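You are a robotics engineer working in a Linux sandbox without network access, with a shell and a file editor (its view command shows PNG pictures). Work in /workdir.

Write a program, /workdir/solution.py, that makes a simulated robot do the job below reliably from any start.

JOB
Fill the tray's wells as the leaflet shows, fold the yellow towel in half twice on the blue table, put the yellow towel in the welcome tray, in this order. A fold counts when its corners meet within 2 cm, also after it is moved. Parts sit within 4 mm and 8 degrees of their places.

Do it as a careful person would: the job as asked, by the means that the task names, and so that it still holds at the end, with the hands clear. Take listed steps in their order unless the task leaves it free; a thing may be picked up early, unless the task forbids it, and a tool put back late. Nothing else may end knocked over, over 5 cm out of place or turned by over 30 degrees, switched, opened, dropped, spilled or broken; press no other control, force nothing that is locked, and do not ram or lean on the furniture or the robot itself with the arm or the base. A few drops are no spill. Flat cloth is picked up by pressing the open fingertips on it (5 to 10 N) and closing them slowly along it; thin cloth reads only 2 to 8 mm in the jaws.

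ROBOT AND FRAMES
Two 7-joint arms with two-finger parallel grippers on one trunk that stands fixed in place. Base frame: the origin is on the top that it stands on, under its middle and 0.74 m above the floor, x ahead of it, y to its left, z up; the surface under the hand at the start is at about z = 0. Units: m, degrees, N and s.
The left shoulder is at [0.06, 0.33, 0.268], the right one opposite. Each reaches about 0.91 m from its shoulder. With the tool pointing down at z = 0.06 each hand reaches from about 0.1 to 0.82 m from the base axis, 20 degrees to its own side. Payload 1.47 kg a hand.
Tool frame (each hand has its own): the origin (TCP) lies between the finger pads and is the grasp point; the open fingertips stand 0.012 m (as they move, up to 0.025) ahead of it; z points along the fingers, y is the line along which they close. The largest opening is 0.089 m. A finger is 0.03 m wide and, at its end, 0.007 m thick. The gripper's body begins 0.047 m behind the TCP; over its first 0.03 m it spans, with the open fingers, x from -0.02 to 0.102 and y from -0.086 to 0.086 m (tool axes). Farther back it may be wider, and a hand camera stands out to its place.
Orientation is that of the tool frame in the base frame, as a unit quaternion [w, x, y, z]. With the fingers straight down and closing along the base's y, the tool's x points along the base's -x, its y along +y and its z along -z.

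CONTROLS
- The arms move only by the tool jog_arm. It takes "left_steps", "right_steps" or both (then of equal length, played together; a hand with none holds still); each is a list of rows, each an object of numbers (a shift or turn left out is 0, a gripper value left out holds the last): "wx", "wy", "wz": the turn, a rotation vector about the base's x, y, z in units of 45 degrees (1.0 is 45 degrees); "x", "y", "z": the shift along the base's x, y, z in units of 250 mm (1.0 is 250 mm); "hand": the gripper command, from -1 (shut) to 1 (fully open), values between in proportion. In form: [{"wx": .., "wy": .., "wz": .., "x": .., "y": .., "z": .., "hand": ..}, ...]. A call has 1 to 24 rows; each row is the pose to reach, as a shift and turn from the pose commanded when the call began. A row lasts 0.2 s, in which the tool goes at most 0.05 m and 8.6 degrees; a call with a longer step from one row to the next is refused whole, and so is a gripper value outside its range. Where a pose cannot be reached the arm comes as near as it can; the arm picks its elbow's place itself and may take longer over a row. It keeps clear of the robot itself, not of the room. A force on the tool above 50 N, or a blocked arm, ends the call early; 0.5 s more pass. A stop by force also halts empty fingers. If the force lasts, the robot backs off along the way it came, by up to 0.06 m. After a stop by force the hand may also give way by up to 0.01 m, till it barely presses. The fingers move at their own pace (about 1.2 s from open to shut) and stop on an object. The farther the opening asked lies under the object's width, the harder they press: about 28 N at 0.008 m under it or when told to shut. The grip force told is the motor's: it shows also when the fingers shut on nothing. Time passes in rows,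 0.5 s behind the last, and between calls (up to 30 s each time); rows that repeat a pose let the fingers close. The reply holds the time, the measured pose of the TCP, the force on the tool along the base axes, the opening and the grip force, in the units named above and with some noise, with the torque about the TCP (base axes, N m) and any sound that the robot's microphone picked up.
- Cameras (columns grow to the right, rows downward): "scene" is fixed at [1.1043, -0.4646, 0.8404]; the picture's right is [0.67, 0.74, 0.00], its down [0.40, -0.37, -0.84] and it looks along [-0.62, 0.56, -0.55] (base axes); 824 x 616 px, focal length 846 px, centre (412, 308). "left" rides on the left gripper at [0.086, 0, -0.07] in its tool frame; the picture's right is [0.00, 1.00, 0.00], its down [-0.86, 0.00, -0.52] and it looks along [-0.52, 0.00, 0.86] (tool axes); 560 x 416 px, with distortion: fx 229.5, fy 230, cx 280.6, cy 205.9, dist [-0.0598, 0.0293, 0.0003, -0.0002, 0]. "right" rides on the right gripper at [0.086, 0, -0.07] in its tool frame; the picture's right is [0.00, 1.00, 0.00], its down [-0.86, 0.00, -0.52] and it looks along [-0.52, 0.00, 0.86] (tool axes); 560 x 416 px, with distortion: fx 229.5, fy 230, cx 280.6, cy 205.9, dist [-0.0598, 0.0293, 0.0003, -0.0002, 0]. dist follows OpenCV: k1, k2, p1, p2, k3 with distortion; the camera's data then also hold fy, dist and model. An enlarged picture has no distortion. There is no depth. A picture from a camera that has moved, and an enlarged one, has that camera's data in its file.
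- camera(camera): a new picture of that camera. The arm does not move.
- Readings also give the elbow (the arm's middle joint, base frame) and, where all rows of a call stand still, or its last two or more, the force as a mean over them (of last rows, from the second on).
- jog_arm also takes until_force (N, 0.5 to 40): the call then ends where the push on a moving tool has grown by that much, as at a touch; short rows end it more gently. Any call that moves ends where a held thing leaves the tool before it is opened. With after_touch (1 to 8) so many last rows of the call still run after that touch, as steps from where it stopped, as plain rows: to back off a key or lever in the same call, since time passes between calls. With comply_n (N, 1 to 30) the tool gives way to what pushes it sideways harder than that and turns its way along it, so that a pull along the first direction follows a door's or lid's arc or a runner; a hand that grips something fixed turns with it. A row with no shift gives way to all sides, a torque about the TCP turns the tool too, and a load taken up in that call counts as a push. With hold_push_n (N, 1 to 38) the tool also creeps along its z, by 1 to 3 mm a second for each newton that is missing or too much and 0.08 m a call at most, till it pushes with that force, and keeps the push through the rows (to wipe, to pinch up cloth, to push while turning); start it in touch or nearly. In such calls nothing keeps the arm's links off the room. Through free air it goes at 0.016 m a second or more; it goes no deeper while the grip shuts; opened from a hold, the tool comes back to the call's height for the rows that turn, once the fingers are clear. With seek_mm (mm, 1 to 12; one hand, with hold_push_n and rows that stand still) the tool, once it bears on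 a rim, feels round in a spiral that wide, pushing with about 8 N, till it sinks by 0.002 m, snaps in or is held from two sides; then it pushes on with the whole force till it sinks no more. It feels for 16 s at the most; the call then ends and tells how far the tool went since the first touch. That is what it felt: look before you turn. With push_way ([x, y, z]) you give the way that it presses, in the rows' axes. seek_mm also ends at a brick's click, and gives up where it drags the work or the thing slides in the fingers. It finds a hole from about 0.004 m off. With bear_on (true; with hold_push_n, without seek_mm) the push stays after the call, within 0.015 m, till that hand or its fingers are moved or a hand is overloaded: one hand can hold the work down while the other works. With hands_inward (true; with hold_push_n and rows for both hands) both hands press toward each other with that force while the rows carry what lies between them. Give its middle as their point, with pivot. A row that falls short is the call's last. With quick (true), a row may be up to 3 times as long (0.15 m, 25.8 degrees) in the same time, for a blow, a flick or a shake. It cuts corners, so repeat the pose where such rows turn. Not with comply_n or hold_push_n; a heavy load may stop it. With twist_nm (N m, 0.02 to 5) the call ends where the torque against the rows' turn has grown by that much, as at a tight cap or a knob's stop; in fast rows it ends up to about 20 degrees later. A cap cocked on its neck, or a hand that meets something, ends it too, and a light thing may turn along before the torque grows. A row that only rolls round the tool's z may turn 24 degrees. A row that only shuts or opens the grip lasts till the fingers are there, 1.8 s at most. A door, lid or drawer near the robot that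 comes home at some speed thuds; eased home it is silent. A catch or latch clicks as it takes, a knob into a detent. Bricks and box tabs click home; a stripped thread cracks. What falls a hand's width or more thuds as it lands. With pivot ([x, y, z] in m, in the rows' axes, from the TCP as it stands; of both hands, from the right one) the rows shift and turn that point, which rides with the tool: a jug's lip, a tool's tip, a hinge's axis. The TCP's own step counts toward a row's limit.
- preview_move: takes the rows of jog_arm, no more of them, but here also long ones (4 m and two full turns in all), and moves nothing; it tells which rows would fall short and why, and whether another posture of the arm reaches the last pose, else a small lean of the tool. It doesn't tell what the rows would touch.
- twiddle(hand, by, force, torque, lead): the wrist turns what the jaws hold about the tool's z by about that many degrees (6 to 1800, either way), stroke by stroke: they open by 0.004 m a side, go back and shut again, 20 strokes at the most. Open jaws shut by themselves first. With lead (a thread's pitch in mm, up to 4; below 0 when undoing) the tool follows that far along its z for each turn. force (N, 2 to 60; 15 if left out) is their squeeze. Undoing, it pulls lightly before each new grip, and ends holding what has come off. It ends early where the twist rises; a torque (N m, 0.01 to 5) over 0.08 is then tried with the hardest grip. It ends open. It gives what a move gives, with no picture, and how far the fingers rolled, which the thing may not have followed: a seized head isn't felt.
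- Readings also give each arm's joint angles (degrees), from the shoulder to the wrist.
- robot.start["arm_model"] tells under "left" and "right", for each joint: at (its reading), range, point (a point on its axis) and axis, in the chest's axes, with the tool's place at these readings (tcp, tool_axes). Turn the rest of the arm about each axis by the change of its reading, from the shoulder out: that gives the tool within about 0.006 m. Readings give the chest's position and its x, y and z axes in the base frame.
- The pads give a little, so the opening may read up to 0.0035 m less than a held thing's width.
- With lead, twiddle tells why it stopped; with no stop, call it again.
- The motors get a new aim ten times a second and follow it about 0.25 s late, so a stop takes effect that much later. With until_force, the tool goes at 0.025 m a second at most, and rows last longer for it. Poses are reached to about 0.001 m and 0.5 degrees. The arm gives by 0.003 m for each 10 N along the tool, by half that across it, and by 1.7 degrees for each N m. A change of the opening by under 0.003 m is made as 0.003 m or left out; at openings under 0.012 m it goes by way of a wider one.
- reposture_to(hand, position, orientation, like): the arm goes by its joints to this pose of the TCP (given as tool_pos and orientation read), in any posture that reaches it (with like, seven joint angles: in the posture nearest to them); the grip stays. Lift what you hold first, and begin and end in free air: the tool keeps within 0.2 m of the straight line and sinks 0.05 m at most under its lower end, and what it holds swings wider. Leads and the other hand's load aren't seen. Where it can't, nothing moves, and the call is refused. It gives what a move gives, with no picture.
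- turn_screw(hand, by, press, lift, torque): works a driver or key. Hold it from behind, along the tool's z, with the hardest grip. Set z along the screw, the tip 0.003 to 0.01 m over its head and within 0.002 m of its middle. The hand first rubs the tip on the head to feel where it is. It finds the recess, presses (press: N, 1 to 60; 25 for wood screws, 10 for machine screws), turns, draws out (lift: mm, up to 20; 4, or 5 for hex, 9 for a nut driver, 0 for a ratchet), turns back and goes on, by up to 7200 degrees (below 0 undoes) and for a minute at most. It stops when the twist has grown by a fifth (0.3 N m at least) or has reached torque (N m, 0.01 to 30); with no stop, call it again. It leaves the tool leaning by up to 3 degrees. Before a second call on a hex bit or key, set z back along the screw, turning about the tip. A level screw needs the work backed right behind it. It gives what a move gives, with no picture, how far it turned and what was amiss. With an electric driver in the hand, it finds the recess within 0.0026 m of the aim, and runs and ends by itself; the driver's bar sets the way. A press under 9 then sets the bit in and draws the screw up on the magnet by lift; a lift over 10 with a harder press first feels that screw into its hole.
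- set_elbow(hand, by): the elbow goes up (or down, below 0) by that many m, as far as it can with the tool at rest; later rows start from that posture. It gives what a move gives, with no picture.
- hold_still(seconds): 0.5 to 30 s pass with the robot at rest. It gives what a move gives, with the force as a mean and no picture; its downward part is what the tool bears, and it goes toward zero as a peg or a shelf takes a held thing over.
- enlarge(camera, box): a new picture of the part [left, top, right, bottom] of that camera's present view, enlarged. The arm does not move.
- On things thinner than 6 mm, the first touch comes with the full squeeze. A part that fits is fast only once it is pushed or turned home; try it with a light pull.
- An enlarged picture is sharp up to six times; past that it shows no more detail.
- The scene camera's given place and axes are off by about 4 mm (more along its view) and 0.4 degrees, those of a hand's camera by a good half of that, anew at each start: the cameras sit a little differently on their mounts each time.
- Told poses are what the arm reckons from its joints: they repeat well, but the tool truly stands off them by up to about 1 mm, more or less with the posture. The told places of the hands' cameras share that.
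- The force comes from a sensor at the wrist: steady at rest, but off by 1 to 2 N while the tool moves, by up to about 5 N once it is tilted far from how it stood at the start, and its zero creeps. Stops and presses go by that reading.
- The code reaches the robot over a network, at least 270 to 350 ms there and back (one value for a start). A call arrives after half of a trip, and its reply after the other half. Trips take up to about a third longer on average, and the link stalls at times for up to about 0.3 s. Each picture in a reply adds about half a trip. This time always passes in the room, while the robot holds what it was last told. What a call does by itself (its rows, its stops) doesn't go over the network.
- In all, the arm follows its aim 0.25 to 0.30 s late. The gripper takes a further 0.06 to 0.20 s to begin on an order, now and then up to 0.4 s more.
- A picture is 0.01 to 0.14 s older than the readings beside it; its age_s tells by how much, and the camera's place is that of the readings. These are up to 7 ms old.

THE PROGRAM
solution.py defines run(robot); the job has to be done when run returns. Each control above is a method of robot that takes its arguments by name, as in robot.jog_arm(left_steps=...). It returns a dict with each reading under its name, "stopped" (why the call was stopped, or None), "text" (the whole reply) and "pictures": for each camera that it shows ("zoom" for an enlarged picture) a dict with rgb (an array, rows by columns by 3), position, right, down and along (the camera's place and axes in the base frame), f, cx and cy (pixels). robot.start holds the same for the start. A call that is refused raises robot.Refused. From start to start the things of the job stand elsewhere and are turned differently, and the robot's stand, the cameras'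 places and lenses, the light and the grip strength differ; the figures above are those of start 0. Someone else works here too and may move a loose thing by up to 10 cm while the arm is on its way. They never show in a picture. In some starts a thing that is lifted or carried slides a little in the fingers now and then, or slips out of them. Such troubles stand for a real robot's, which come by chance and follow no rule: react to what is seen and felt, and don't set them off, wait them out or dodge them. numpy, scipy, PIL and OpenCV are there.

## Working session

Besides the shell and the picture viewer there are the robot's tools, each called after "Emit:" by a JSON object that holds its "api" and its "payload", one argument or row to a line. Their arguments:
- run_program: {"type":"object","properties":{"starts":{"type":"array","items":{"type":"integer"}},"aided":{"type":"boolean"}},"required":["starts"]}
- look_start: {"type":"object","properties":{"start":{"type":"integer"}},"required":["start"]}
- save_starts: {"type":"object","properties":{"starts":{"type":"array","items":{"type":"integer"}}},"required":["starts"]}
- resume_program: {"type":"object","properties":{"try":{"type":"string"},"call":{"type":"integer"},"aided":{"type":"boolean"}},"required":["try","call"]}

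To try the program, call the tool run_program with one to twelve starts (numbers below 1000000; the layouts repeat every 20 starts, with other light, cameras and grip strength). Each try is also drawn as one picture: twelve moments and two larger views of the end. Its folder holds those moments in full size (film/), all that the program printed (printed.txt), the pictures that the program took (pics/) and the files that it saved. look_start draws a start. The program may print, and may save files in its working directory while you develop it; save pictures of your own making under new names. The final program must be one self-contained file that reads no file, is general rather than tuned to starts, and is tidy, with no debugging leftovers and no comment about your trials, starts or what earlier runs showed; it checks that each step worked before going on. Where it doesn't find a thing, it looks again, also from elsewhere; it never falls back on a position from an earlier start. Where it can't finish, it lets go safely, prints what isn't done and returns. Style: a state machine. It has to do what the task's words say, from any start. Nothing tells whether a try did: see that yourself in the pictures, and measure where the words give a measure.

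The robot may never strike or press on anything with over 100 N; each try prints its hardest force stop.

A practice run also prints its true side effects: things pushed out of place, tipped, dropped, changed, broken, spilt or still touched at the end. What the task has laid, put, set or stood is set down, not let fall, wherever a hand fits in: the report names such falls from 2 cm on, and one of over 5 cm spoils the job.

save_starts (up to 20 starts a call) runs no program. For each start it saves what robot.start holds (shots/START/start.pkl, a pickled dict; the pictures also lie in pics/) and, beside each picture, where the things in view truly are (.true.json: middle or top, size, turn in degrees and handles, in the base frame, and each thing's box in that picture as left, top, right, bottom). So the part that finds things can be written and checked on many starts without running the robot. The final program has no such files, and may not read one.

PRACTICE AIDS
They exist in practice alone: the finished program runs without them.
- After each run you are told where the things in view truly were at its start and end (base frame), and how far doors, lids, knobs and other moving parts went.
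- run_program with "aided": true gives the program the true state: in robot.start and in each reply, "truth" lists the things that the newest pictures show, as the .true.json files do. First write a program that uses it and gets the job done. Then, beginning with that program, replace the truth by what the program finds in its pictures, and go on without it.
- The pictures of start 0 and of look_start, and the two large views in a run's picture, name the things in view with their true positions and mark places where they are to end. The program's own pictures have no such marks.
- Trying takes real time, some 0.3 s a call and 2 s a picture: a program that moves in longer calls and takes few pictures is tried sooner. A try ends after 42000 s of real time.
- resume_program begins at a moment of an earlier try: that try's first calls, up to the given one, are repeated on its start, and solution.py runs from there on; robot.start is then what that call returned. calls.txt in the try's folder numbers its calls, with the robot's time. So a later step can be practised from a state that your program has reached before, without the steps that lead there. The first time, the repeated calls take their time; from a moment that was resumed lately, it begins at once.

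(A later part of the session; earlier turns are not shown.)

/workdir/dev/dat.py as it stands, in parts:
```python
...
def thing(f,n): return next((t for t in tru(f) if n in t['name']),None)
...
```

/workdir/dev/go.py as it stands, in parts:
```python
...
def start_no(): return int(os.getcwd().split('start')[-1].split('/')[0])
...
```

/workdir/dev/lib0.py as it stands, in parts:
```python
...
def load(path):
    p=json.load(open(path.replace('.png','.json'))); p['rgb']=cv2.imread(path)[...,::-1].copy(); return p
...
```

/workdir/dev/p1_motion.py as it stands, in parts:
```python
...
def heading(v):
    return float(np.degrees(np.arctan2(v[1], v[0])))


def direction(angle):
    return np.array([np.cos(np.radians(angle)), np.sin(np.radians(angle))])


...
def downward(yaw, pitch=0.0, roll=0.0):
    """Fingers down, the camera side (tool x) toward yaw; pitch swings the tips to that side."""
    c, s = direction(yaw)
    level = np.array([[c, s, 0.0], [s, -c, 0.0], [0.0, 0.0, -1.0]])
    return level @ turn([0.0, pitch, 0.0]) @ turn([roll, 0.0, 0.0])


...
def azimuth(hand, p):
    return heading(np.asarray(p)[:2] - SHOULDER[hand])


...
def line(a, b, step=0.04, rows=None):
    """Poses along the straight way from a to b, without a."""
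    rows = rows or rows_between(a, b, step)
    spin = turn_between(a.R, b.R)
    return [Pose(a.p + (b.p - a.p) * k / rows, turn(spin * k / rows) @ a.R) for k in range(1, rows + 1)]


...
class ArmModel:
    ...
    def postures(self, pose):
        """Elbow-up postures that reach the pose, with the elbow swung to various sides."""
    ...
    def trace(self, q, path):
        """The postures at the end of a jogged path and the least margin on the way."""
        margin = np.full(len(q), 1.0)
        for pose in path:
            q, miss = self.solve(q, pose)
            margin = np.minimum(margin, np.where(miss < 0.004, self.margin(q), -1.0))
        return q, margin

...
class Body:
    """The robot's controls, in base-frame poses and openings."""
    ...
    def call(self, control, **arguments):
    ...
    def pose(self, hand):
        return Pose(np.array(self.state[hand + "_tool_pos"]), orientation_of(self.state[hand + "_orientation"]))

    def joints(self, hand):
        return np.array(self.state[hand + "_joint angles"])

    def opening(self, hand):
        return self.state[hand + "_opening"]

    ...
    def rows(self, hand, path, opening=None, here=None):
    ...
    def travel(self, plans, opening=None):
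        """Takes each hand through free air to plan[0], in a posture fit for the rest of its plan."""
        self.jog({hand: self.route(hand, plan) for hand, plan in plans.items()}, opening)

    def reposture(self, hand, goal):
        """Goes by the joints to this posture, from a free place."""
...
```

```bash
cd /workdir/dev; cat > t35.py <<'E'
from dat import *
R=pickle.load(open('seated.pkl','rb'))
for nm,rule in (('A',lambda e,r,o,d:r>0.65 and r-e>0.15 and d>0.25),('B',lambda e,r,o,d:r>0.65 and r-e>0.15 and o>0.65),('C',lambda e,r,o,d:r>max(0.65,e+0.15)),('D',lambda e,r,o,d:r>max(0.7,e+0.15))):
    print(nm,[(p.name,sum(rule(*r[4:8]) for r in R if r[2]==p.name and r[3]==1),round(np.mean([rule(*r[4:8]) for r in R if r[2]==p.name and r[3]==0]),2)) for p in PARTS])
print([(r[1][14:],r[2],np.round(r[4:9],2)) for r in R if r[3]==1 and r[5]>max(0.65,r[4]+0.15)])
E
python3 t35.py; ./lg 037_start13 210 | grep -v preview | sed -n 12,70p
```

```text
A [('tumbler', 0, np.float64(0.95)), ('shampoo', 0, np.float64(1.0)), ('gel', 0, np.float64(0.96)), ('lotion', 0, np.float64(0.99)), ('soap', 0, np.float64(0.97))]
B [('tumbler', 0, np.float64(0.8)), ('shampoo', 1, np.float64(0.99)), ('gel', 0, np.float64(0.96)), ('lotion', 0, np.float64(0.98)), ('soap', 0, np.float64(0.97))]
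C [('tumbler', 0, np.float64(0.95)), ('shampoo', 1, np.float64(1.0)), ('gel', 0, np.float64(0.97)), ('lotion', 0, np.float64(0.99)), ('soap', 0, np.float64(0.97))]
D [('tumbler', 0, np.float64(0.9)), ('shampoo', 1, np.float64(1.0)), ('gel', 0, np.float64(0.96)), ('lotion', 0, np.float64(0.99)), ('soap', 0, np.float64(0.97))]
[('037_start0/pics/083_left.png', 'shampoo', array([ 0.53,  0.71,  0.7 , -0.28,  0.26]))]
19 t=31/87 {left3}  |l [0.4073, -0.2317, 0.1423] o=0.078 F=[0.1, 0.1, -0.1] e=0.24
# CHOOSE 20
# SEARCH 20
22 t=37/103 {left19}  |l [0.4296, 0.5784, 0.3193] o=0.078 F=[0.3, -0.2, -0.1] e=0.08
24 t=41/111 {right10}  |r [0.4047, -0.2342, 0.2802] o=0.0888 F=[0.1, -0.1, -0.2] e=0.02
27 t=45/123 {right3}  |r [0.4298, -0.1489, 0.3202] o=0.0888 F=[-0.8, 0.7, 0.7] e=0.10
30 t=51/136 {right8}  |r [0.4281, -0.1984, 0.1995] o=0.0888 F=[-0.3, 0.1, 0.2] e=0.08
# CHOOSE 31
# TAKE 31
33 t=57/153 {right14}  |r [0.3295, -0.6197, 0.3201] o=0.0888 F=[0.0, -0.1, 0.4] e=0.00
35 t=62/167 {left20}  |l [0.4041, -0.2305, 0.139] o=0.078 F=[0.2, -0.3, -0.1] e=0.24
37 t=64/174 {left1}  |l [0.4062, -0.233, 0.1267] o=0.078 F=[0.3, 0.2, 0.2] e=0.24
38 t=68/183 {left2, 'until_force': 6}  |l [0.4055, -0.2313, 0.0613] o=0.078 F=[0.6, 0.0, -0.1] e=0.26
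39 t=70/190 {left1}  |l [0.4054, -0.2313, 0.0613] o=0.0545 F=[0.2, 0.3, 0.3] e=0.26
40 t=74/201 {left9}  |l [0.4052, -0.2333, 0.1772] o=0.0545 F=[0.5, -0.1, -1.2] e=0.24
# SEAT 40
42 t=80/220 {left24}  |l [0.3211, 0.7678, 0.1806] o=0.054 F=[0.2, -0.2, -1.5] e=0.12
43 t=81/227 {left4}  |l [0.151, 0.8057, 0.1819] o=0.0545 F=[0.8, 0.0, -2.3] e=0.09
45 t=84/235 {left3}  |l [0.1476, 0.8031, 0.1193] o=0.0545 F=[0.5, -0.1, -1.0] e=0.10
47 t=86/241 {left1}  |l [0.147, 0.8043, 0.1145] o=0.0545 F=[0.5, -0.1, -1.0] e=0.10
48 t=88/251 {left2, 'until_force': 3}  |l [0.1478, 0.8036, 0.0801] o=0.0545 F=[0.5, -0.5, 0.9] e=0.11 STOP 2 left: 
49 t=90/254 {left1}  |l [0.1478, 0.8036, 0.08] o=0.068 F=[0.3, 0.1, 0.0] e=0.11
50 t=91/256 {left3}  |l [0.1475, 0.8035, 0.1411] o=0.068 F=[0.5, 0.2, -0.3] e=0.09
53 t=96/265 {left13}  |l [0.1643, 0.6886, 0.2295] o=0.068 F=[0.7, 0.0, -0.2] e=0.03
# CHOOSE 54
# TAKE 54
56 t=102/276 {left21}  |l [0.3279, -0.0609, 0.1395] o=0.0528 F=[0.2, 0.2, -0.1] e=0.15
58 t=104/281 {left1}  |l [0.3263, -0.0617, 0.1251] o=0.0528 F=[0.3, 0.0, 0.0] e=0.16
59 t=108/286 {left2, 'until_force': 6}  |l [0.3275, -0.0622, 0.0544] o=0.0528 F=[0.3, -0.1, 0.2] e=0.21
60 t=110/290 {left1}  |l [0.3276, -0.0622, 0.0546] o=0.0304 F=[0.3, -0.2, 0.3] e=0.21
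61 t=113/296 {left9}  |l [0.3261, -0.062, 0.1692] o=0.0304 F=[0.1, 0.3, -0.6] e=0.13
# SEAT 61
63 t=119/311 {left22}  |l [0.1596, 0.7364, 0.1761] o=0.03 F=[0.2, 0.0, -0.6] e=0.05
65 t=122/318 {left3}  |l [0.1567, 0.7354, 0.101] o=0.03 F=[0.2, 0.0, -0.3] e=0.08
67 t=124/325 {left1}  |l [0.1565, 0.7367, 0.0965] o=0.03 F=[0.5, 0.2, -0.5] e=0.08
68 t=127/331 {left2, 'until_force': 3}  |l [0.1565, 0.7371, 0.0614] o=0.03 F=[0.5, 0.0, -0.4] e=0.09 STOP 2 left: 
69 t=128/336 {left1}  |l [0.1564, 0.7372, 0.0614] o=0.0423 F=[0.3, 0.1, 0.1] e=0.09
70 t=130/340 {left4}  |l [0.1568, 0.7368, 0.1413] o=0.0423 F=[0.5, 0.2, -0.2] e=0.06
# CHOOSE 71
# TAKE 71
73 t=136/355 {left20}  |l [0.4303, 0.033, 0.1393] o=0.0504 F=[0.5, 0.3, -0.2] e=0.15
75 t=138/361 {left1}  |l [0.4286, 0.0313, 0.1253] o=0.0504 F=[0.6, 0.0, 0.0] e=0.15
76 t=142/368 {left2, 'until_force': 6}  |l [0.4298, 0.0307, 0.056] o=0.0504 F=[0.5, 0.0, 0.0] e=0.20
77 t=144/374 {left1}  |l [0.4297, 0.0308, 0.0561] o=0.0281 F=[0.3, -0.1, 0.0] e=0.20
78 t=148/387 {left8}  |l [0.4296, 0.0319, 0.1706] o=0.0281 F=[0.3, 0.0, -0.7] e=0.13
# SEAT 78
80 t=153/404 {left18}  |l [0.1652, 0.6828, 0.1769] o=0.0281 F=[0.2, 0.1, -0.5] e=0.01
82 t=156/414 {left3}  |l [0.1655, 0.6835, 0.1051] o=0.0281 F=[0.3, -0.2, -0.3] e=0.04
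84 t=158/421 {left1}  |l [0.1652, 0.6839, 0.101] o=0.0281 F=[0.2, -0.1, -0.5] e=0.04
85 t=161/428 {left2, 'until_force': 3}  |l [0.165, 0.6843, 0.0651] o=0.0281 F=[0.0, -0.4, 0.6] e=0.07 STOP 2 left: 
86 t=162/432 {left1}  |l [0.165, 0.6843, 0.065] o=0.04 F=[0.2, 0.0, 0.1] e=0.07
87 t=164/437 {left4}  |l [0.1641, 0.6833, 0.1402] o=0.04 F=[0.4, 0.1, 0.0] e=0.02
# CHOOSE 88
# TAKE 88
90 t=171/451 {left24}  |l [0.3875, -0.1753, 0.1397] o=0.048 F=[0.1, 0.3, -0.2] e=0.22
91 t=172/454 {left1}  |l [0.3563, -0.2021, 0.1401] o=0.048 F=[0.3, 0.3, -0.1] e=0.21
93 t=175/461 {left1}  |l [0.3535, -0.2049, 0.1251] o=0.048 F=[0.5, 0.0, 0.2] e=0.21
94 t=178/468 {left2, 'until_force': 6}  |l [0.3544, -0.2046, 0.0596] o=0.048 F=[0.2, -0.1, 0.1] e=0.23
95 t=181/473 {left1}  |l [0.3546, -0.2045, 0.0598] o=0.026 F=[0.3, 0.0, 0.0] e=0.23
```

```bash
cd /workdir/dev; for s in 0 12 3 10 2 8; do echo "== $s"; grep -vE "^[0-9]+ (V|C)" ../runs/037_start$s/printed.txt | grep -v "^strip\|^packet" | cut -c1-400 | uniq -c | head -14; done
```

```text
== 0
      3 SEAT: reposture_to was refused: it found no way there; nothing moved
      1 sur tak:tuml sea tak:shal sea tak:gell sea tak:lotl sea tak:soal sea rec set tak:soal sea rec set tak:soal sea rec set tak:soal sea che
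      1 end DONE call 385 t 729 real 4056
== 12
      6 SEAT: the left arm has no safe way there
      1 GIVEUP the soap could not be put into its well
      1 sur tak:tuml sea tak:shal sea tak:gell sea tak:lotl sea tak:soal sea rec set tak:soal sea rec set tak:soal sea rec set tak:soal sea rec sea tak:soal set tak:soal sea rec sea sea tak:soal set tak:soal sea rec sea sea tak:soal set
      1 end CHOOSE call 287 t 588 real 1671
== 3
      1 TAKE: the left arm has no safe way there
      3 TAKE: the right arm has no safe way there
      1 TAKE: the left arm has no safe way there
      1 TAKE: the right arm has no safe way there
      1 GIVEUP the tumbler was not found
      1 sur tak:tuml sea tak:shal sea tak:gell rec tak:gelr rec tak:gelr rec tak:gelr rec tak:gell rec tak:gelr rec tak:lotl set tak:gell sea tak:lotl sea tak:soal sea tak:soal sea set tak:soal sea sea tak:soal sea che sea che sea
      1 end SEARCH call 410 t 708 real 2002
== 10
      1 TAKE: the left arm has no safe way there
      1 sur tak:tuml sea tak:shal sea tak:gell sea tak:lotl rec tak:lotl sea tak:soal sea che
      1 STOW: the tray was not seen under the towel
      4 RECOVER: the left hand fell short of its aim
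      1 end RECOVER call 348 t 636 real 4065
== 2
      1 SEAT: the left hand fell short of its aim
      1 sur tak:tuml sea tak:shal sea rec set tak:shal sea tak:gell sea tak:lotl sea tak:soal sea che
      1 SPREAD: the towel has been moved
      1 SPREAD: the left arm has no safe way there
      1 end DONE call 371 t 689 real 4054
== 8
      1 TAKE: stopped in row 8 (left hand): the held thing left the tool
      1 SET_DOWN: stopped in row 13 (left hand): the held thing left the tool
      1 SEAT: stopped in row 5 (left hand): the held thing left the tool
      1 GIVEUP the gel could not be put into its well
      1 sur tak:tuml sea tak:shal sea tak:gell rec sea tak:gell set rec sea tak:gelr set tak:gell sea rec sea tak:gell sea sea tak:gell sea sea
      1 end CHOOSE call 200 t 346 real 874
```

```bash
cd /workdir/dev; ./lg 037_start0 330 | grep -n -B9 -A6 REFUSED | head -50; echo; ./lg 037_start12 330 | grep -B8 -A4 "robot's body" | head -40
```

```text
84-# TAKE 88
85-89 t=162/459 preview_move {left24}  every row is in reach
86-90 t=169/470 {left24}  |l [0.0783, -0.0867, 0.1406] o=0.0709 F=[-0.1, 0.1, 0.1] e=0.07
87-92 t=170/476 {left1}  |l [0.0815, -0.0873, 0.124] o=0.0709 F=[0.0, -0.1, -0.1] e=0.07
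88-93 t=174/483 {left2, 'until_force': 6}  |l [0.0808, -0.0874, 0.0553] o=0.0709 F=[-0.3, 0.1, 0.1] e=0.04
89-94 t=176/488 {left1}  |l [0.0809, -0.0873, 0.0555] o=0.0493 F=[-0.1, 0.1, 0.5] e=0.04
90-95 t=179/495 {left8}  |l [0.0804, -0.0873, 0.1704] o=0.0493 F=[0.1, 0.1, -0.7] e=0.08
91-# SEAT 95
92-96 t=182/506 {left11}  |l [0.4589, 0.1439, 0.2597] o=0.0493 F=[0.1, -0.2, -0.6] e=0.10
93:97 reposture_to {'hand': 'left'} REFUSED it found no way there; nothing moved
94-# RECOVER 97
95-98 t=184/511 hold_still {'seconds': 0.5} 
96-99 t=185/514 {left1}  |l [0.4587, 0.1435, 0.2595] o=0.0493 F=[0.0, 0.1, -0.6] e=0.10
97-# SET_DOWN 99
98-100 t=185/515 preview_move {left13}  every row is in reach
99-101 t=188/522 {left9}  |l [0.3304, -0.0096, 0.17] o=0.0493 F=[0.1, -0.3, -0.7] e=0.10
--
105-# TAKE 106
106-107 t=198/547 preview_move {left8}  every row is in reach
107-108 t=200/550 {left1}  |l [0.3302, -0.0096, 0.14] o=0.0698 F=[0.0, 0.0, 0.0] e=0.09
108-110 t=202/555 {left1}  |l [0.33, -0.0094, 0.1248] o=0.0698 F=[0.0, -0.2, 0.1] e=0.09
109-111 t=205/562 {left2, 'until_force': 6}  |l [0.3302, -0.0107, 0.055] o=0.0698 F=[0.0, -0.3, 0.2] e=0.07
110-112 t=208/567 {left1}  |l [0.3302, -0.0104, 0.0551] o=0.0493 F=[-0.3, 0.2, 0.3] e=0.07
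111-113 t=210/574 {left9}  |l [0.3304, -0.0099, 0.1693] o=0.0493 F=[0.2, 0.0, -0.9] e=0.10
112-# SEAT 113
113-114 t=213/580 {left5}  |l [0.459, 0.1445, 0.2603] o=0.0493 F=[0.4, 0.7, -0.5] e=0.11
114:115 reposture_to {'hand': 'left'} REFUSED it found no way there; nothing moved
115-# RECOVER 115
116-116 t=214/584 hold_still {'seconds': 0.5} 
117-117 t=216/587 {left1}  |l [0.4585, 0.1441, 0.26] o=0.0493 F=[-0.2, 0.0, -0.7] e=0.11
118-# SET_DOWN 117
119-118 t=216/588 preview_move {left9}  every row is in reach
120-119 t=219/595 {left5}  |l [0.3302, -0.0108, 0.171] o=0.0493 F=[-0.4, 0.2, -0.4] e=0.11
--
126-# TAKE 124
127-125 t=227/618 preview_move {left8}  every row is in reach
128-126 t=229/620 {left1}  |l [0.3302, -0.0103, 0.1402] o=0.0706 F=[-0.2, -0.3, 0.0] e=0.09
129-128 t=231/625 {left1}  |l [0.331, -0.0103, 0.1243] o=0.0706 F=[-0.2, -0.1, -0.1] e=0.08
130-129 t=234/632 {left2, 'until_force': 6}  |l [0.3301, -0.0113, 0.0554] o=0.0706 F=[0.0, -0.3, 0.1] e=0.06
131-130 t=237/637 {left1}  |l [0.3302, -0.0113, 0.0557] o=0.049 F=[-0.1, -0.3, 0.3] e=0.07
132-131 t=240/647 {left8}  |l [0.3306, -0.0104, 0.1689] o=0.049 F=[-0.2, -0.3, -0.5] e=0.11
133-# SEAT 131
134-132 t=242/654 {left5}  |l [0.4585, 0.1449, 0.2601] o=0.049 F=[-0.1, -0.4, -0.5] e=0.12
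135:133 reposture_to {'hand': 'left'} REFUSED it found no way there; nothing moved
136-# RECOVER 133
137-134 t=244/659 hold_still {'seconds': 0.5} 
138-135 t=245/661 {left1}  |l [0.4581, 0.1442, 0.2598] o=0.049 F=[0.0, -0.2, -0.4] e=0.12
139-# SET_DOWN 135
140-136 t=245/662 preview_move {left9}  every row is in reach
141-137 t=247/669 {left5}  |l [0.3302, -0.0105, 0.1711] o=0.049 F=[0.3, -0.1, -0.8] e=0.11

103 t=198/551 {left11}  |l [0.2999, -0.238, 0.1419] o=0.0709 F=[0.0, -0.4, -0.3] e=0.19
105 t=200/556 {left1}  |l [0.3028, -0.2377, 0.1283] o=0.0709 F=[-0.1, -0.6, -0.1] e=0.20
106 t=203/563 {left2, 'until_force': 6}  |l [0.3008, -0.238, 0.0546] o=0.0709 F=[-0.1, -0.6, -0.2] e=0.22
107 t=206/568 {left1}  |l [0.3012, -0.2378, 0.0549] o=0.0488 F=[0.0, -0.5, -0.2] e=0.22
108 t=208/576 {left8}  |l [0.3023, -0.238, 0.1694] o=0.0488 F=[-0.1, -0.4, -1.1] e=0.19
# SEAT 108
109 t=211/584 {left10}  |l [0.458, 0.1442, 0.261] o=0.0488 F=[-0.2, -0.3, -0.6] e=0.02
110 t=215/597 reposture_to {'hand': 'left'}  |l [0.3706, 0.6413, 0.2601] o=0.0488 F=[0.0, -0.5, -1.2] e=0.24
111 t=215/598 preview_move {left12}  left hand would fall short: row 12 (row 12: the arm would meet the robot's body; short by 0.01 m and 0.0 degrees; another posture of the arm reaches t
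# RECOVER 111
112 t=217/601 hold_still {'seconds': 0.5} 
113 t=218/605 {left1}  |l [0.3707, 0.6412, 0.2599] o=0.0488 F=[0.0, -0.5, -1.1] e=0.24
# SET_DOWN 113
--
142 t=276/749 {left1}  |l [0.3296, -0.0309, 0.1429] o=0.0705 F=[0.5, 0.3, -0.3] e=0.22
144 t=278/753 {left1}  |l [0.3278, -0.0284, 0.1277] o=0.0705 F=[0.7, 0.4, -0.5] e=0.22
145 t=281/761 {left2, 'until_force': 6}  |l [0.3277, -0.0301, 0.0552] o=0.0705 F=[0.5, 0.4, -0.3] e=0.25
146 t=284/765 {left1}  |l [0.3279, -0.03, 0.0553] o=0.0488 F=[0.4, 0.2, -0.2] e=0.25
147 t=286/772 {left8}  |l [0.328, -0.0287, 0.1703] o=0.0488 F=[0.6, 0.3, -1.1] e=0.20
# SEAT 147
148 t=289/779 {left6}  |l [0.459, 0.1436, 0.259] o=0.0488 F=[0.6, 0.1, -1.0] e=0.14
149 t=297/804 reposture_to {'hand': 'left'}  |l [0.3706, 0.641, 0.2595] o=0.0488 F=[0.4, -0.5, -1.1] e=0.24
150 t=297/807 preview_move {left12}  left hand would fall short: row 12 (row 12: the arm would meet the robot's body; short by 0.01 m and 0.0 degrees; another posture of the arm reaches t
# RECOVER 150
151 t=298/811 hold_still {'seconds': 0.5} 
152 t=300/814 {left1}  |l [0.3709, 0.6409, 0.2596] o=0.0488 F=[0.4, -0.6, -1.1] e=0.24
# SET_DOWN 152
--
162 t=317/872 {left1}  |l [0.331, -0.0291, 0.1431] o=0.0699 F=[0.0, -0.7, -0.4] e=0.06
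164 t=318/877 {left1}  |l [0.3298, -0.0298, 0.1275] o=0.0699 F=[-0.1, -0.6, -0.3] e=0.08
165 t=322/885 {left2, 'until_force': 6}  |l [0.3295, -0.029, 0.0547] o=0.0699 F=[0.0, -0.4, -0.2] e=0.15
166 t=324/891 {left1}  |l [0.3297, -0.029, 0.0548] o=0.0488 F=[0.1, -0.6, 0.0] e=0.15
167 t=327/900 {left8}  |l [0.329, -0.0296, 0.1707] o=0.0488 F=[0.1, -0.6, -0.6] e=0.04
# SEAT 167
168 t=329/907 {left6}  |l [0.4589, 0.1448, 0.2601] o=0.0488 F=[-0.4, -0.7, -0.7] e=0.02
169 t=333/922 reposture_to {'hand': 'left'}  |l [0.3714, 0.6416, 0.2599] o=0.0488 F=[0.1, -0.3, -1.1] e=0.24
170 t=333/925 preview_move {left12}  left hand would fall short: row 12 (row 12: the arm would meet the robot's body; short by 0.008 m and 0.0 degrees; another posture of the arm reaches 
# RECOVER 170
171 t=335/929 hold_still {'seconds': 0.5} 
172 t=343/959 {left6, 'until_force': 3}  |l [0.3707, 0.6417, 0.0881] o=0.0492 F=[0.3, -0.5, -0.7] e=0.29 STOP 6 left: 
```

```bash
cd /workdir/dev; cat mock.py; cat t31.py | head -40; grep -A1 "^111 \|^110 " ../runs/037_start12/log.txt | cut -c1-400; sed -n 109,112p ../runs/037_start12/calls.txt | cut -c1-600
```

```text
"""kinematic mock robot with synthetic pictures of a flat rectangle"""
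from t31 import *
class Mock:
    class Refused(Exception): pass
    def __init__(s,n):
        s.start=pickle.load(open(f'/workdir/shots/{n}/start.pkl','rb')); s.state={k:v for k,v in s.start.items() if k!='pictures'}
        s.b=Body(s); s.q={h:s.b.joints(h) for h in HANDS}; s.o=dict.fromkeys(HANDS,0.089); s.rect=None; s.tray=tray_of(n); s.log=[]; s.minz=[]; s.held=0.006; s.sync()
    def pose(s,h):
        _,_,p,R=s.b.arms[h].forward(s.q[h][None]); return Pose(p[0],R[0])
    def sync(s,stopped=None):
        for h in HANDS:
            P=s.pose(h); x,y,z,w=Rotation.from_matrix(P.R).as_quat()
            s.state={**s.state,h+'_tool_pos':P.p.tolist(),h+'_orientation':[w,x,y,z],h+'_joint angles':s.q[h].tolist(),h+'_opening':max(s.o[h],s.held),'stopped':stopped,'text':'','pictures':{}}
        return s.state
    def jog_arm(s,**k):
        stopped=None
        for h in HANDS:
            rows=k.get(h+'_steps')
            if not rows: continue
            if len(rows)>24: raise s.Refused('rows')
            P=last=s.pose(h)
            for r in rows:
                T=Pose(P.p+0.25*np.array([r.get(c,0) for c in 'xyz']),turn(45*np.array([r.get('w'+c,0) for c in 'xyz']))@P.R)
                if np.linalg.norm(T.p-last.p)>0.05 or np.linalg.norm(turn_between(T.R,last.R))>8.6: raise s.Refused('step')
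                last=T
                if 'until_force' in k and (T.p[2]<0.03 or T.p[1]*SIDE[h]>0.2 and T.p[2]>0.3): stopped='as was asked'; break
                s.q[h]=s.b.arms[h].solve(s.q[h][None],T,3)[0][0]
                if 'hand' in r: s.o[h]=(r['hand']+1)/2*0.089
        s.log.append('j'); return s.sync(stopped)
    def preview_move(s,**k): return {'text':'ok'}
    def hold_still(s,**k): return s.sync()
    def reposture_to(s,hand,position,orientation,like):
        q=np.linspace(s.q[hand],like,17); s.minz.append(round(float(s.b.arms[hand].forward(q)[2][:,2].min()),2)); s.q[hand]=np.array(like); s.log.append('R'); return s.sync()
    def camera(s,camera):
        pic=dict(s.start['pictures'][camera]); P=s.pose(camera); A=np.array([[0,1,0],[-0.857,0,-0.515],[-0.515,0,0.857]])@P.R.T
        pic.update(position=placed(P,CAMERA_IN_TOOL),right=A[0],down=A[1],along=A[2]); v=View(pic)
        px=np.stack(np.meshgrid(np.arange(560),np.arange(416)),-1); im=np.zeros((416,560,3),np.uint8); im[:]=(108,131,151)
        w=v.on_level(px,0.024); l=(w-s.tray.p)@s.tray.R; im[(np.abs(l[...,:2])<TRAY_HALF).all(-1)]=(150,110,65)
        if s.rect:
            pose,half,z=s.rect; l=(v.on_level(px,z)-pose.p)@pose.R; im[(np.abs(l[...,:2])<half).all(-1)]=(220,190,60)
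        return {**s.sync(),'pictures':{camera:{**pic,'rgb':im}}}
def mock(n):
    m=Mock(n); job=Job(m,m.start); job.body.state=m.state; job.scene.tray=m.tray; job.scene.seated=list(PARTS); job.stage=job.towel
    for h in HANDS: job.scene.mounts[h]=np.zeros(6)
    return m,job
from dat import *
from p7_towel import *
import time
class Fake:
    class Refused(Exception): pass
    def __init__(s,n):
        s.start=pickle.load(open(f'/workdir/shots/{n}/start.pkl','rb'))
def tray_of(n):
    for f in sorted(glob.glob(f'/workdir/shots/{n}/pics/*.true.json'))+sorted(glob.glob(f'/workdir/shots/{n}/*.true.json')):
        for t in (lambda j:j if isinstance(j,list) else next(v for v in j.values() if isinstance(v,list)))(json.load(open(f))):
            if 'oak' in t['name']: return standing(at(t['centre'],0),t['yaw'])
if __name__=='__main__':
  for n in range(20):
    r=Fake(n); job=Job(r,r.start); job.scene.tray=tray_of(n); job.scene.seated=list(PARTS); T=job.towel; b=job.body
    along=np.array([0,1.0]); end=np.array([0.38,T.centre+0.26]); out=[]; t0=time.time()
    for facing in (forward_of(along),-forward_of(along)):
        pinch = Pinch(end - 0.069 * along, -along, downward(heading(facing)), 0.075, 0.02, 0.011)
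        lift = [pinch_pose(pinch._replace(anchor=pinch.anchor - back * along), 0.02, z) for back, z in ((0.03, 0.09), (0.12, 0.19), (0.17, 0.26), (0.17, 0.34))]
        for laid,path in T.stow_plans(pinch,0.258-0.069):
            room=min(hand_room(t,0.03,job.scene.pillars(None,False)) for t in path)
            room2=hand_room(pinch_pose(laid,0.075,0.022),0.075,job.scene.pillars(None,False))
            first=pinch_path(pinch,lift); last=[path[0]]+polyline(path)+[pinch_pose(laid,0.075,0.022)]
            out.append(f"{heading(-laid.inward):4.0f} r{room*1000:3.0f},{room2*1000:3.0f} {int(b.can_do('left',first))}{int(b.can_do('left',last))}{int(b.can_do('left',first+arc('left',first[-1],last[0])+last))}")
    print(n,job.scene.tray.p[:2].round(2),round(heading(job.scene.tray.R[:,0])),round(T.centre,2),' | '.join(out),round(time.time()-t0,1))
110 t=215/597 reposture_to {'hand': 'left'}  |l [0.3706, 0.6413, 0.2601] o=0.0488 F=[0.0, -0.5, -1.2] e=0.24
111 t=215/598 preview_move {'left_steps': 12}  left hand would fall short: row 12 (row 12: the arm would meet the robot's body; short by 0.01 m and 0.0 degrees; another posture of the arm reaches t
# RECOVER 111
109 211.2 s jog_arm
110 215.3 s reposture_to
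111 215.6 s preview_move
112 216.9 s hold_still
```

```bash
cd /workdir/dev; ./lg 037_start3 300 | awk '/# TAKE/{c++} c>=3&&c<=8' | head -60 | sed -E 's/ o=[^|]* e=/ e=/; s/would fall short/WFS/; s/another posture of the arm/ap/'; echo; ./lg 037_start10 300 | grep -B7 -m1 RECOVER | sed -E 's/ o=[^|]* e=/ e=/; s/would fall short/WFS/'; echo;  ./lg 037_start2 300 | grep -B6 RECOVER | sed -E 's/ o=[^|]* e=/ e=/; s/would fall short/WFS/'
```

```text
# TAKE 63
64 t=100/309 preview_move {left24}  left hand WFS: row 19, 20, 21, 22, 23, 24 (row 19: the arm would meet the robot's body; short by 0.011 m and 0.0 degrees; no clear postur
65 t=100/311 preview_move {left24}  left hand WFS: row 19, 20, 21, 22, 23, 24 (row 19: the arm would meet the robot's body; short by 0.011 m and 0.0 degrees; no clear postur
66 t=103/314 {left4}  |l [0.3713, 0.6412, 0.2605] e=0.08
67 t=106/318 reposture_to {'hand': 'left'}  |l [0.4588, 0.1442, 0.2603] e=0.10
68 t=106/320 preview_move {left20}  left hand WFS: row 14, 15, 16, 17, 18, 19, 20 (row 14: the arm would meet the robot's body; short by 0.011 m and 1.0 degrees; no clear po
69 t=108/322 reposture_to {'hand': 'left'}  |l [0.4588, 0.1442, 0.2603] e=0.10
70 t=108/324 preview_move {left20}  left hand WFS: row 14, 15, 16, 17, 18, 19, 20 (row 14: the arm would meet the robot's body; short by 0.011 m and 1.0 degrees; no clear po
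71 t=109/326 reposture_to {'hand': 'left'}  |l [0.4588, 0.1442, 0.2603] e=0.10
72 t=109/327 preview_move {left20}  left hand WFS: row 14, 15, 16, 17, 18, 19, 20 (row 14: the arm would meet the robot's body; short by 0.011 m and 1.0 degrees; no clear po
# RECOVER 72
73 t=111/329 hold_still {'seconds': 0.5} 
# CHOOSE 73
# TAKE 73
74 t=111/332 preview_move {left12}  every row is in reach
75 t=116/339 {left11}  |l [0.4301, 0.5792, 0.3196] e=0.08
76 t=119/344 reposture_to {'hand': 'right'}  |r [0.4713, -0.3883, 0.2895] e=0.15
77 t=122/348 reposture_to {'hand': 'right'}  |r [0.4583, -0.1443, 0.2603] e=0.24
78 t=122/350 preview_move {right16}  right hand WFS: row 12, 13, 14 (row 12: the arm would meet the robot's body; short by 0.013 m and 0.0 degrees; ap
# RECOVER 78
79 t=123/352 hold_still {'seconds': 0.5} 
# CHOOSE 79
# TAKE 79
80 t=123/356 preview_move {right16}  right hand WFS: row 12, 13, 14 (row 12: the arm would meet the robot's body; short by 0.018 m and 0.0 degrees; ap
81 t=123/357 preview_move {right19}  right hand WFS: row 15, 16, 17 (row 15: the arm would meet the robot's body; short by 0.02 m and 0.0 degrees; ap 
82 t=127/360 reposture_to {'hand': 'right'}  |r [0.4581, -0.1444, 0.2601] e=0.25
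83 t=127/361 preview_move {right16}  right hand WFS: row 12, 13, 14 (row 12: the arm would meet the robot's body; short by 0.018 m and 0.0 degrees; ap
# RECOVER 83
84 t=128/364 hold_still {'seconds': 0.5} 
# CHOOSE 84
# TAKE 84
85 t=128/370 preview_move {right16}  right hand WFS: row 9, 10, 11, 12, 13, 14, 15, 16 (row 9: the arm would meet the robot's body; short by 0.029 m and 5.0 degrees; no clear
86 t=128/372 preview_move {right21}  right hand WFS: row 14, 15, 16, 17, 18, 19, 20, 21 (row 14: the arm would meet the robot's body; short by 0.029 m and 1.0 degrees; no cle
87 t=132/377 reposture_to {'hand': 'right'}  |r [0.4392, -0.1317, 0.2608] e=0.19
88 t=135/383 reposture_to {'hand': 'right'}  |r [0.459, -0.144, 0.26] e=0.12
89 t=135/385 preview_move {right16}  right hand WFS: row 10, 11, 12, 13, 14, 15, 16 (row 10: the arm would meet the robot's body; short by 0.031 m and 1.0 degrees; no clear p
90 t=137/388 reposture_to {'hand': 'right'}  |r [0.4592, -0.1438, 0.2598] e=0.12
91 t=137/390 preview_move {right16}  right hand WFS: row 10, 11, 12, 13, 14, 15, 16 (row 10: the arm would meet the robot's body; short by 0.031 m and 1.0 degrees; no clear p
# RECOVER 91
92 t=139/392 hold_still {'seconds': 0.5} 
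# CHOOSE 92
# TAKE 92
93 t=143/401 reposture_to {'hand': 'right'}  |r [0.3707, -0.641, 0.3195] e=0.06
94 t=143/402 preview_move {right3}  every row is in reach
95 t=144/405 {right3}  |r [0.3301, -0.6193, 0.3198] e=0.02
# RECOVER 95
96 t=146/408 hold_still {'seconds': 0.5} 
# CHOOSE 96
# TAKE 96
97 t=151/420 reposture_to {'hand': 'right'}  |r [0.4583, -0.1437, 0.2596] e=0.12
98 t=151/422 preview_move {right16}  right hand WFS: row 10, 11, 12, 13, 14, 15, 16 (row 10: the arm would meet the robot's body; short by 0.031 m and 1.0 degrees; no clear p
# RECOVER 98
99 t=152/425 hold_still {'seconds': 0.5} 
# CHOOSE 99

70 t=128/353 {left3}  |l [0.4523, 0.5291, 0.2592] e=0.08
71 t=131/359 reposture_to {'hand': 'left'}  |l [0.4586, 0.1439, 0.2605] e=0.07
72 t=131/360 preview_move {left20}  left hand WFS: row 11, 12, 13, 14, 15, 16, 17, 18, 19, 20 (row 11: the arm would meet the other arm; short by 0.033 m and 4.0 degrees; an
73 t=133/362 reposture_to {'hand': 'left'}  |l [0.4588, 0.144, 0.2603] e=0.07
74 t=133/364 preview_move {left20}  left hand WFS: row 11, 12, 13, 14, 15, 16, 17, 18, 19, 20 (row 11: the arm would meet the other arm; short by 0.033 m and 4.0 degrees; an
75 t=135/367 reposture_to {'hand': 'left'}  |l [0.4588, 0.1441, 0.2603] e=0.07
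76 t=135/370 preview_move {left20}  left hand WFS: row 11, 12, 13, 14, 15, 16, 17, 18, 19, 20 (row 11: the arm would meet the other arm; short by 0.033 m and 4.0 degrees; an
# RECOVER 76

44 t=85/251 reposture_to {'hand': 'left'}  |l [0.387, 0.6238, 0.26] e=0.16
45 t=85/252 preview_move {left10}  every row is in reach
46 t=88/257 {left7}  |l [0.2306, 0.4834, 0.1746] e=0.09
48 t=91/266 {left4}  |l [0.2309, 0.4842, 0.0978] e=0.01
50 t=93/272 {left1}  |l [0.2298, 0.4853, 0.0938] e=0.01
51 t=94/274 {left2, 'until_force': 3}  |l [0.2298, 0.4852, 0.0938] e=0.01 left hand out of reach, approached as far as the arm can: row 1 (row 1: the arm would meet the robot's body; short by 0.024 m and 0.0 degrees)
# RECOVER 51
--
168 t=317/1274 {left1, right1}  |l [0.2152, 0.126, 0.0457] e=0.08 |r [0.2152, -0.1256, 0.0452] o=0.05 F=[-0.5, -0.2, 0.0] e=0.06
169 t=318/1286 {left3, right3}  |l [0.2057, 0.1259, 0.1251] e=0.04 |r [0.2056, -0.1261, 0.125] o=0.05 F=[-0.5, -0.2, -0.1] e=-0.01
# VIEW_TOWEL 169
170 t=321/1294 {left8, right8}  |l [0.4501, 0.1692, 0.3303] e=0.11 |r [0.4504, -0.17, 0.3297] o=0.0446 F=[-0.3, -0.5, 0.0] e=0.11
# SPREAD 172
173 t=326/1308 {left11, right11}  |l [0.1242, 0.1599, 0.103] e=0.00 |r [0.3818, -0.1059, 0.1046] o=0.0454 F=[-0.5, -0.1, 0.3] e=0.09
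# RECOVER 174
--
192 t=365/1579 {left1, right1}  |l [0.2148, 0.2301, 0.0454] e=0.12 |r [0.2154, -0.2295, 0.0457] o=0.05 F=[-0.4, -0.1, -0.3] e=0.01
193 t=367/1586 {left3, right3}  |l [0.2052, 0.2302, 0.1245] e=0.10 |r [0.2054, -0.2296, 0.1256] o=0.05 F=[-0.4, -0.1, -0.1] e=-0.08
# VIEW_TOWEL 193
194 t=369/1591 {left8, right8}  |l [0.4499, 0.17, 0.3307] e=0.24 |r [0.4498, -0.1708, 0.3295] o=0.0446 F=[-0.6, -0.2, -0.4] e=0.12
# SPREAD 196
197 t=372/1600 reposture_to {'hand': 'left'}  |l [0.4585, 0.144, 0.2599] e=0.18
# RECOVER 197
```

```bash
cd /workdir/dev; python3 - <<'E'
from dat import *
for s,n,k in ((3,'gel','063'),(10,'lotion','070'),(12,'oak','110'),(2,'oak','050'),(0,'oak','095')):
    fs=[f for f in sorted(glob.glob(f'/workdir/runs/037_start{s}/pics/*.png')) if thing(f,n)]
    print(s,[(os.path.basename(f)[:3],thing(f,n)['centre'][:2],thing(f,n)['yaw']) for f in fs[:1]+fs[7:12:2]])
E
grep -l prevq t*.py x*.py; grep -h "^64 \|^78 " ../runs/037_start3/log.txt | cut -c1-600; sed -n 1,40p $(grep -l prevq x*.py | head -1)
```

```text
3 [('014', [0.186, -0.256], 174.0), ('049', [0.186, -0.256], 174.0), ('060', [0.186, -0.256], 174.0), ('071', [0.186, -0.256], 174.0)]
10 [('010', [0.015, -0.127], -110.0), ('042', [0.015, -0.127], -110.0), ('056', [0.015, -0.127], -110.0), ('064', [0.015, -0.127], -110.0)]
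12 [('013', [0.236, 0.597], -11.0), ('045', [0.236, 0.597], -11.0), ('061', [0.236, 0.597], -11.0), ('070', [0.236, 0.597], -11.0)]
2 [('013', [0.279, 0.588], 89.0), ('048', [0.279, 0.588], 89.0), ('062', [0.279, 0.588], 89.0), ('082', [0.279, 0.588], 89.0)]
0 [('013', [0.231, 0.631], -168.0), ('045', [0.231, 0.631], -168.0), ('057', [0.231, 0.631], -168.0), ('072', [0.231, 0.631], -168.0)]
t10.py
t9.py
64 t=100/309 preview_move {'left_steps': 24}  left hand would fall short: row 19, 20, 21, 22, 23, 24 (row 19: the arm would meet the robot's body; short by 0.011 m and 0.0 degrees; no clear postur
78 t=122/350 preview_move {'right_steps': 16}  right hand would fall short: row 12, 13, 14 (row 12: the arm would meet the robot's body; short by 0.013 m and 0.0 degrees; another posture of the arm
```

View /workdir/runs/037_start3/pics/000_scene.png

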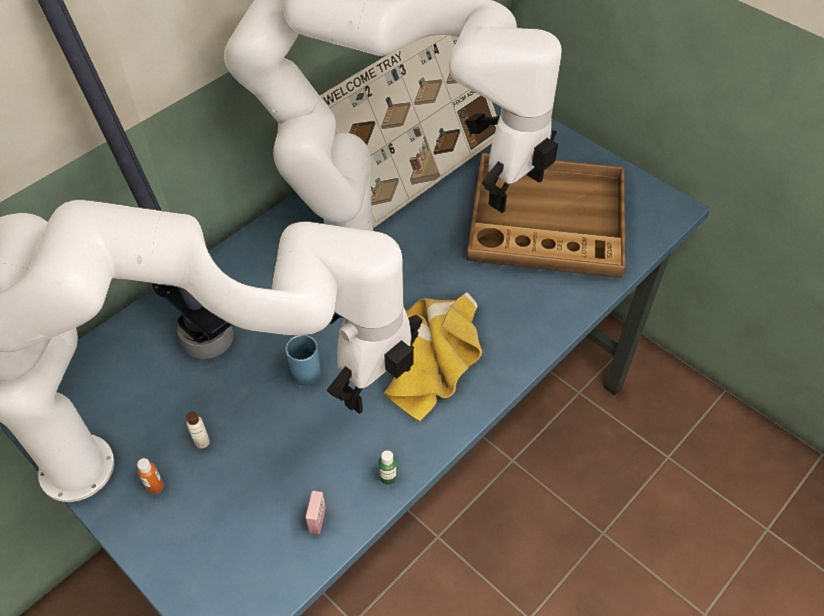

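```bash
cd /workdir/dev; cat > x23.py <<'E'
from go import *
def run(robot):
    n=start_no(); b=Body(robot); rng=np.random.default_rng(n); hand=HANDS[n%2]; out=[]; t0=time.time(); sg=SIDE[hand]
    b.travel({OTHER[hand]:[PARKED[OTHER[hand]]]},0.06)
    while time.time()-t0<700:
        kind=rng.choice(['own','own','other','post'])
        if kind=='own': c=SHOULDER[hand]; az=sg*rng.uniform(-60,70); p=c+0.42*direction(az)
        elif kind=='other': c=SHOULDER[OTHER[hand]]; p=np.array([0.33,-sg*0.1])
        else: c=np.array([0.0,0.0]); p=np.array([0.38,sg*0.05])
        P=Pose(at(p,0.24),downward(azimuth(hand,p)+rng.uniform(-150,150)))
        G=b.arm(hand).postures(P)
        if not len(G): continue
        try: b.reposture(hand,G[rng.integers(len(G))])
        except Setback as e: print(e); continue
        here=b.pose(hand)
        if np.linalg.norm(here.p-P.p)>0.02: continue
        for _ in range(22):
            a=heading(p-c)+rng.uniform(-35,35); z=rng.choice([0.06,0.06,0.1,0.14,0.18])
            R=downward(heading(here.R[:,0])+rng.uniform(-60,60),rng.choice([0,0,0,-12,12,-24,24,36,-36,45,-45]))
            A=Pose(at(c+0.34*direction(a),z),R); B=Pose(at(c+0.07*direction(a),z),R)
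            path=line(here,A,rows=7)+line(A,B,rows=17)
            if b.arm(hand).trace(b.joints(hand)[None],path[:7])[1][0]<-0.02: continue
            r=b.call('preview_move',**{hand+'_steps':b.rows(hand,path)})
            out.append(dict(hand=hand,kind=kind,q=b.joints(hand),qo=b.joints(OTHER[hand]),here=tuple(here),path=[tuple(x) for x in path],text=r['text'],opening=b.opening(hand)))
        pickle.dump(out,open('probe.pkl','wb'))
    print(len(out))
E
cat > ../solution.py <<'E'
import sys
sys.path.insert(0,'/workdir/dev')
from x23 import run
E
```

```text
(no output)
```

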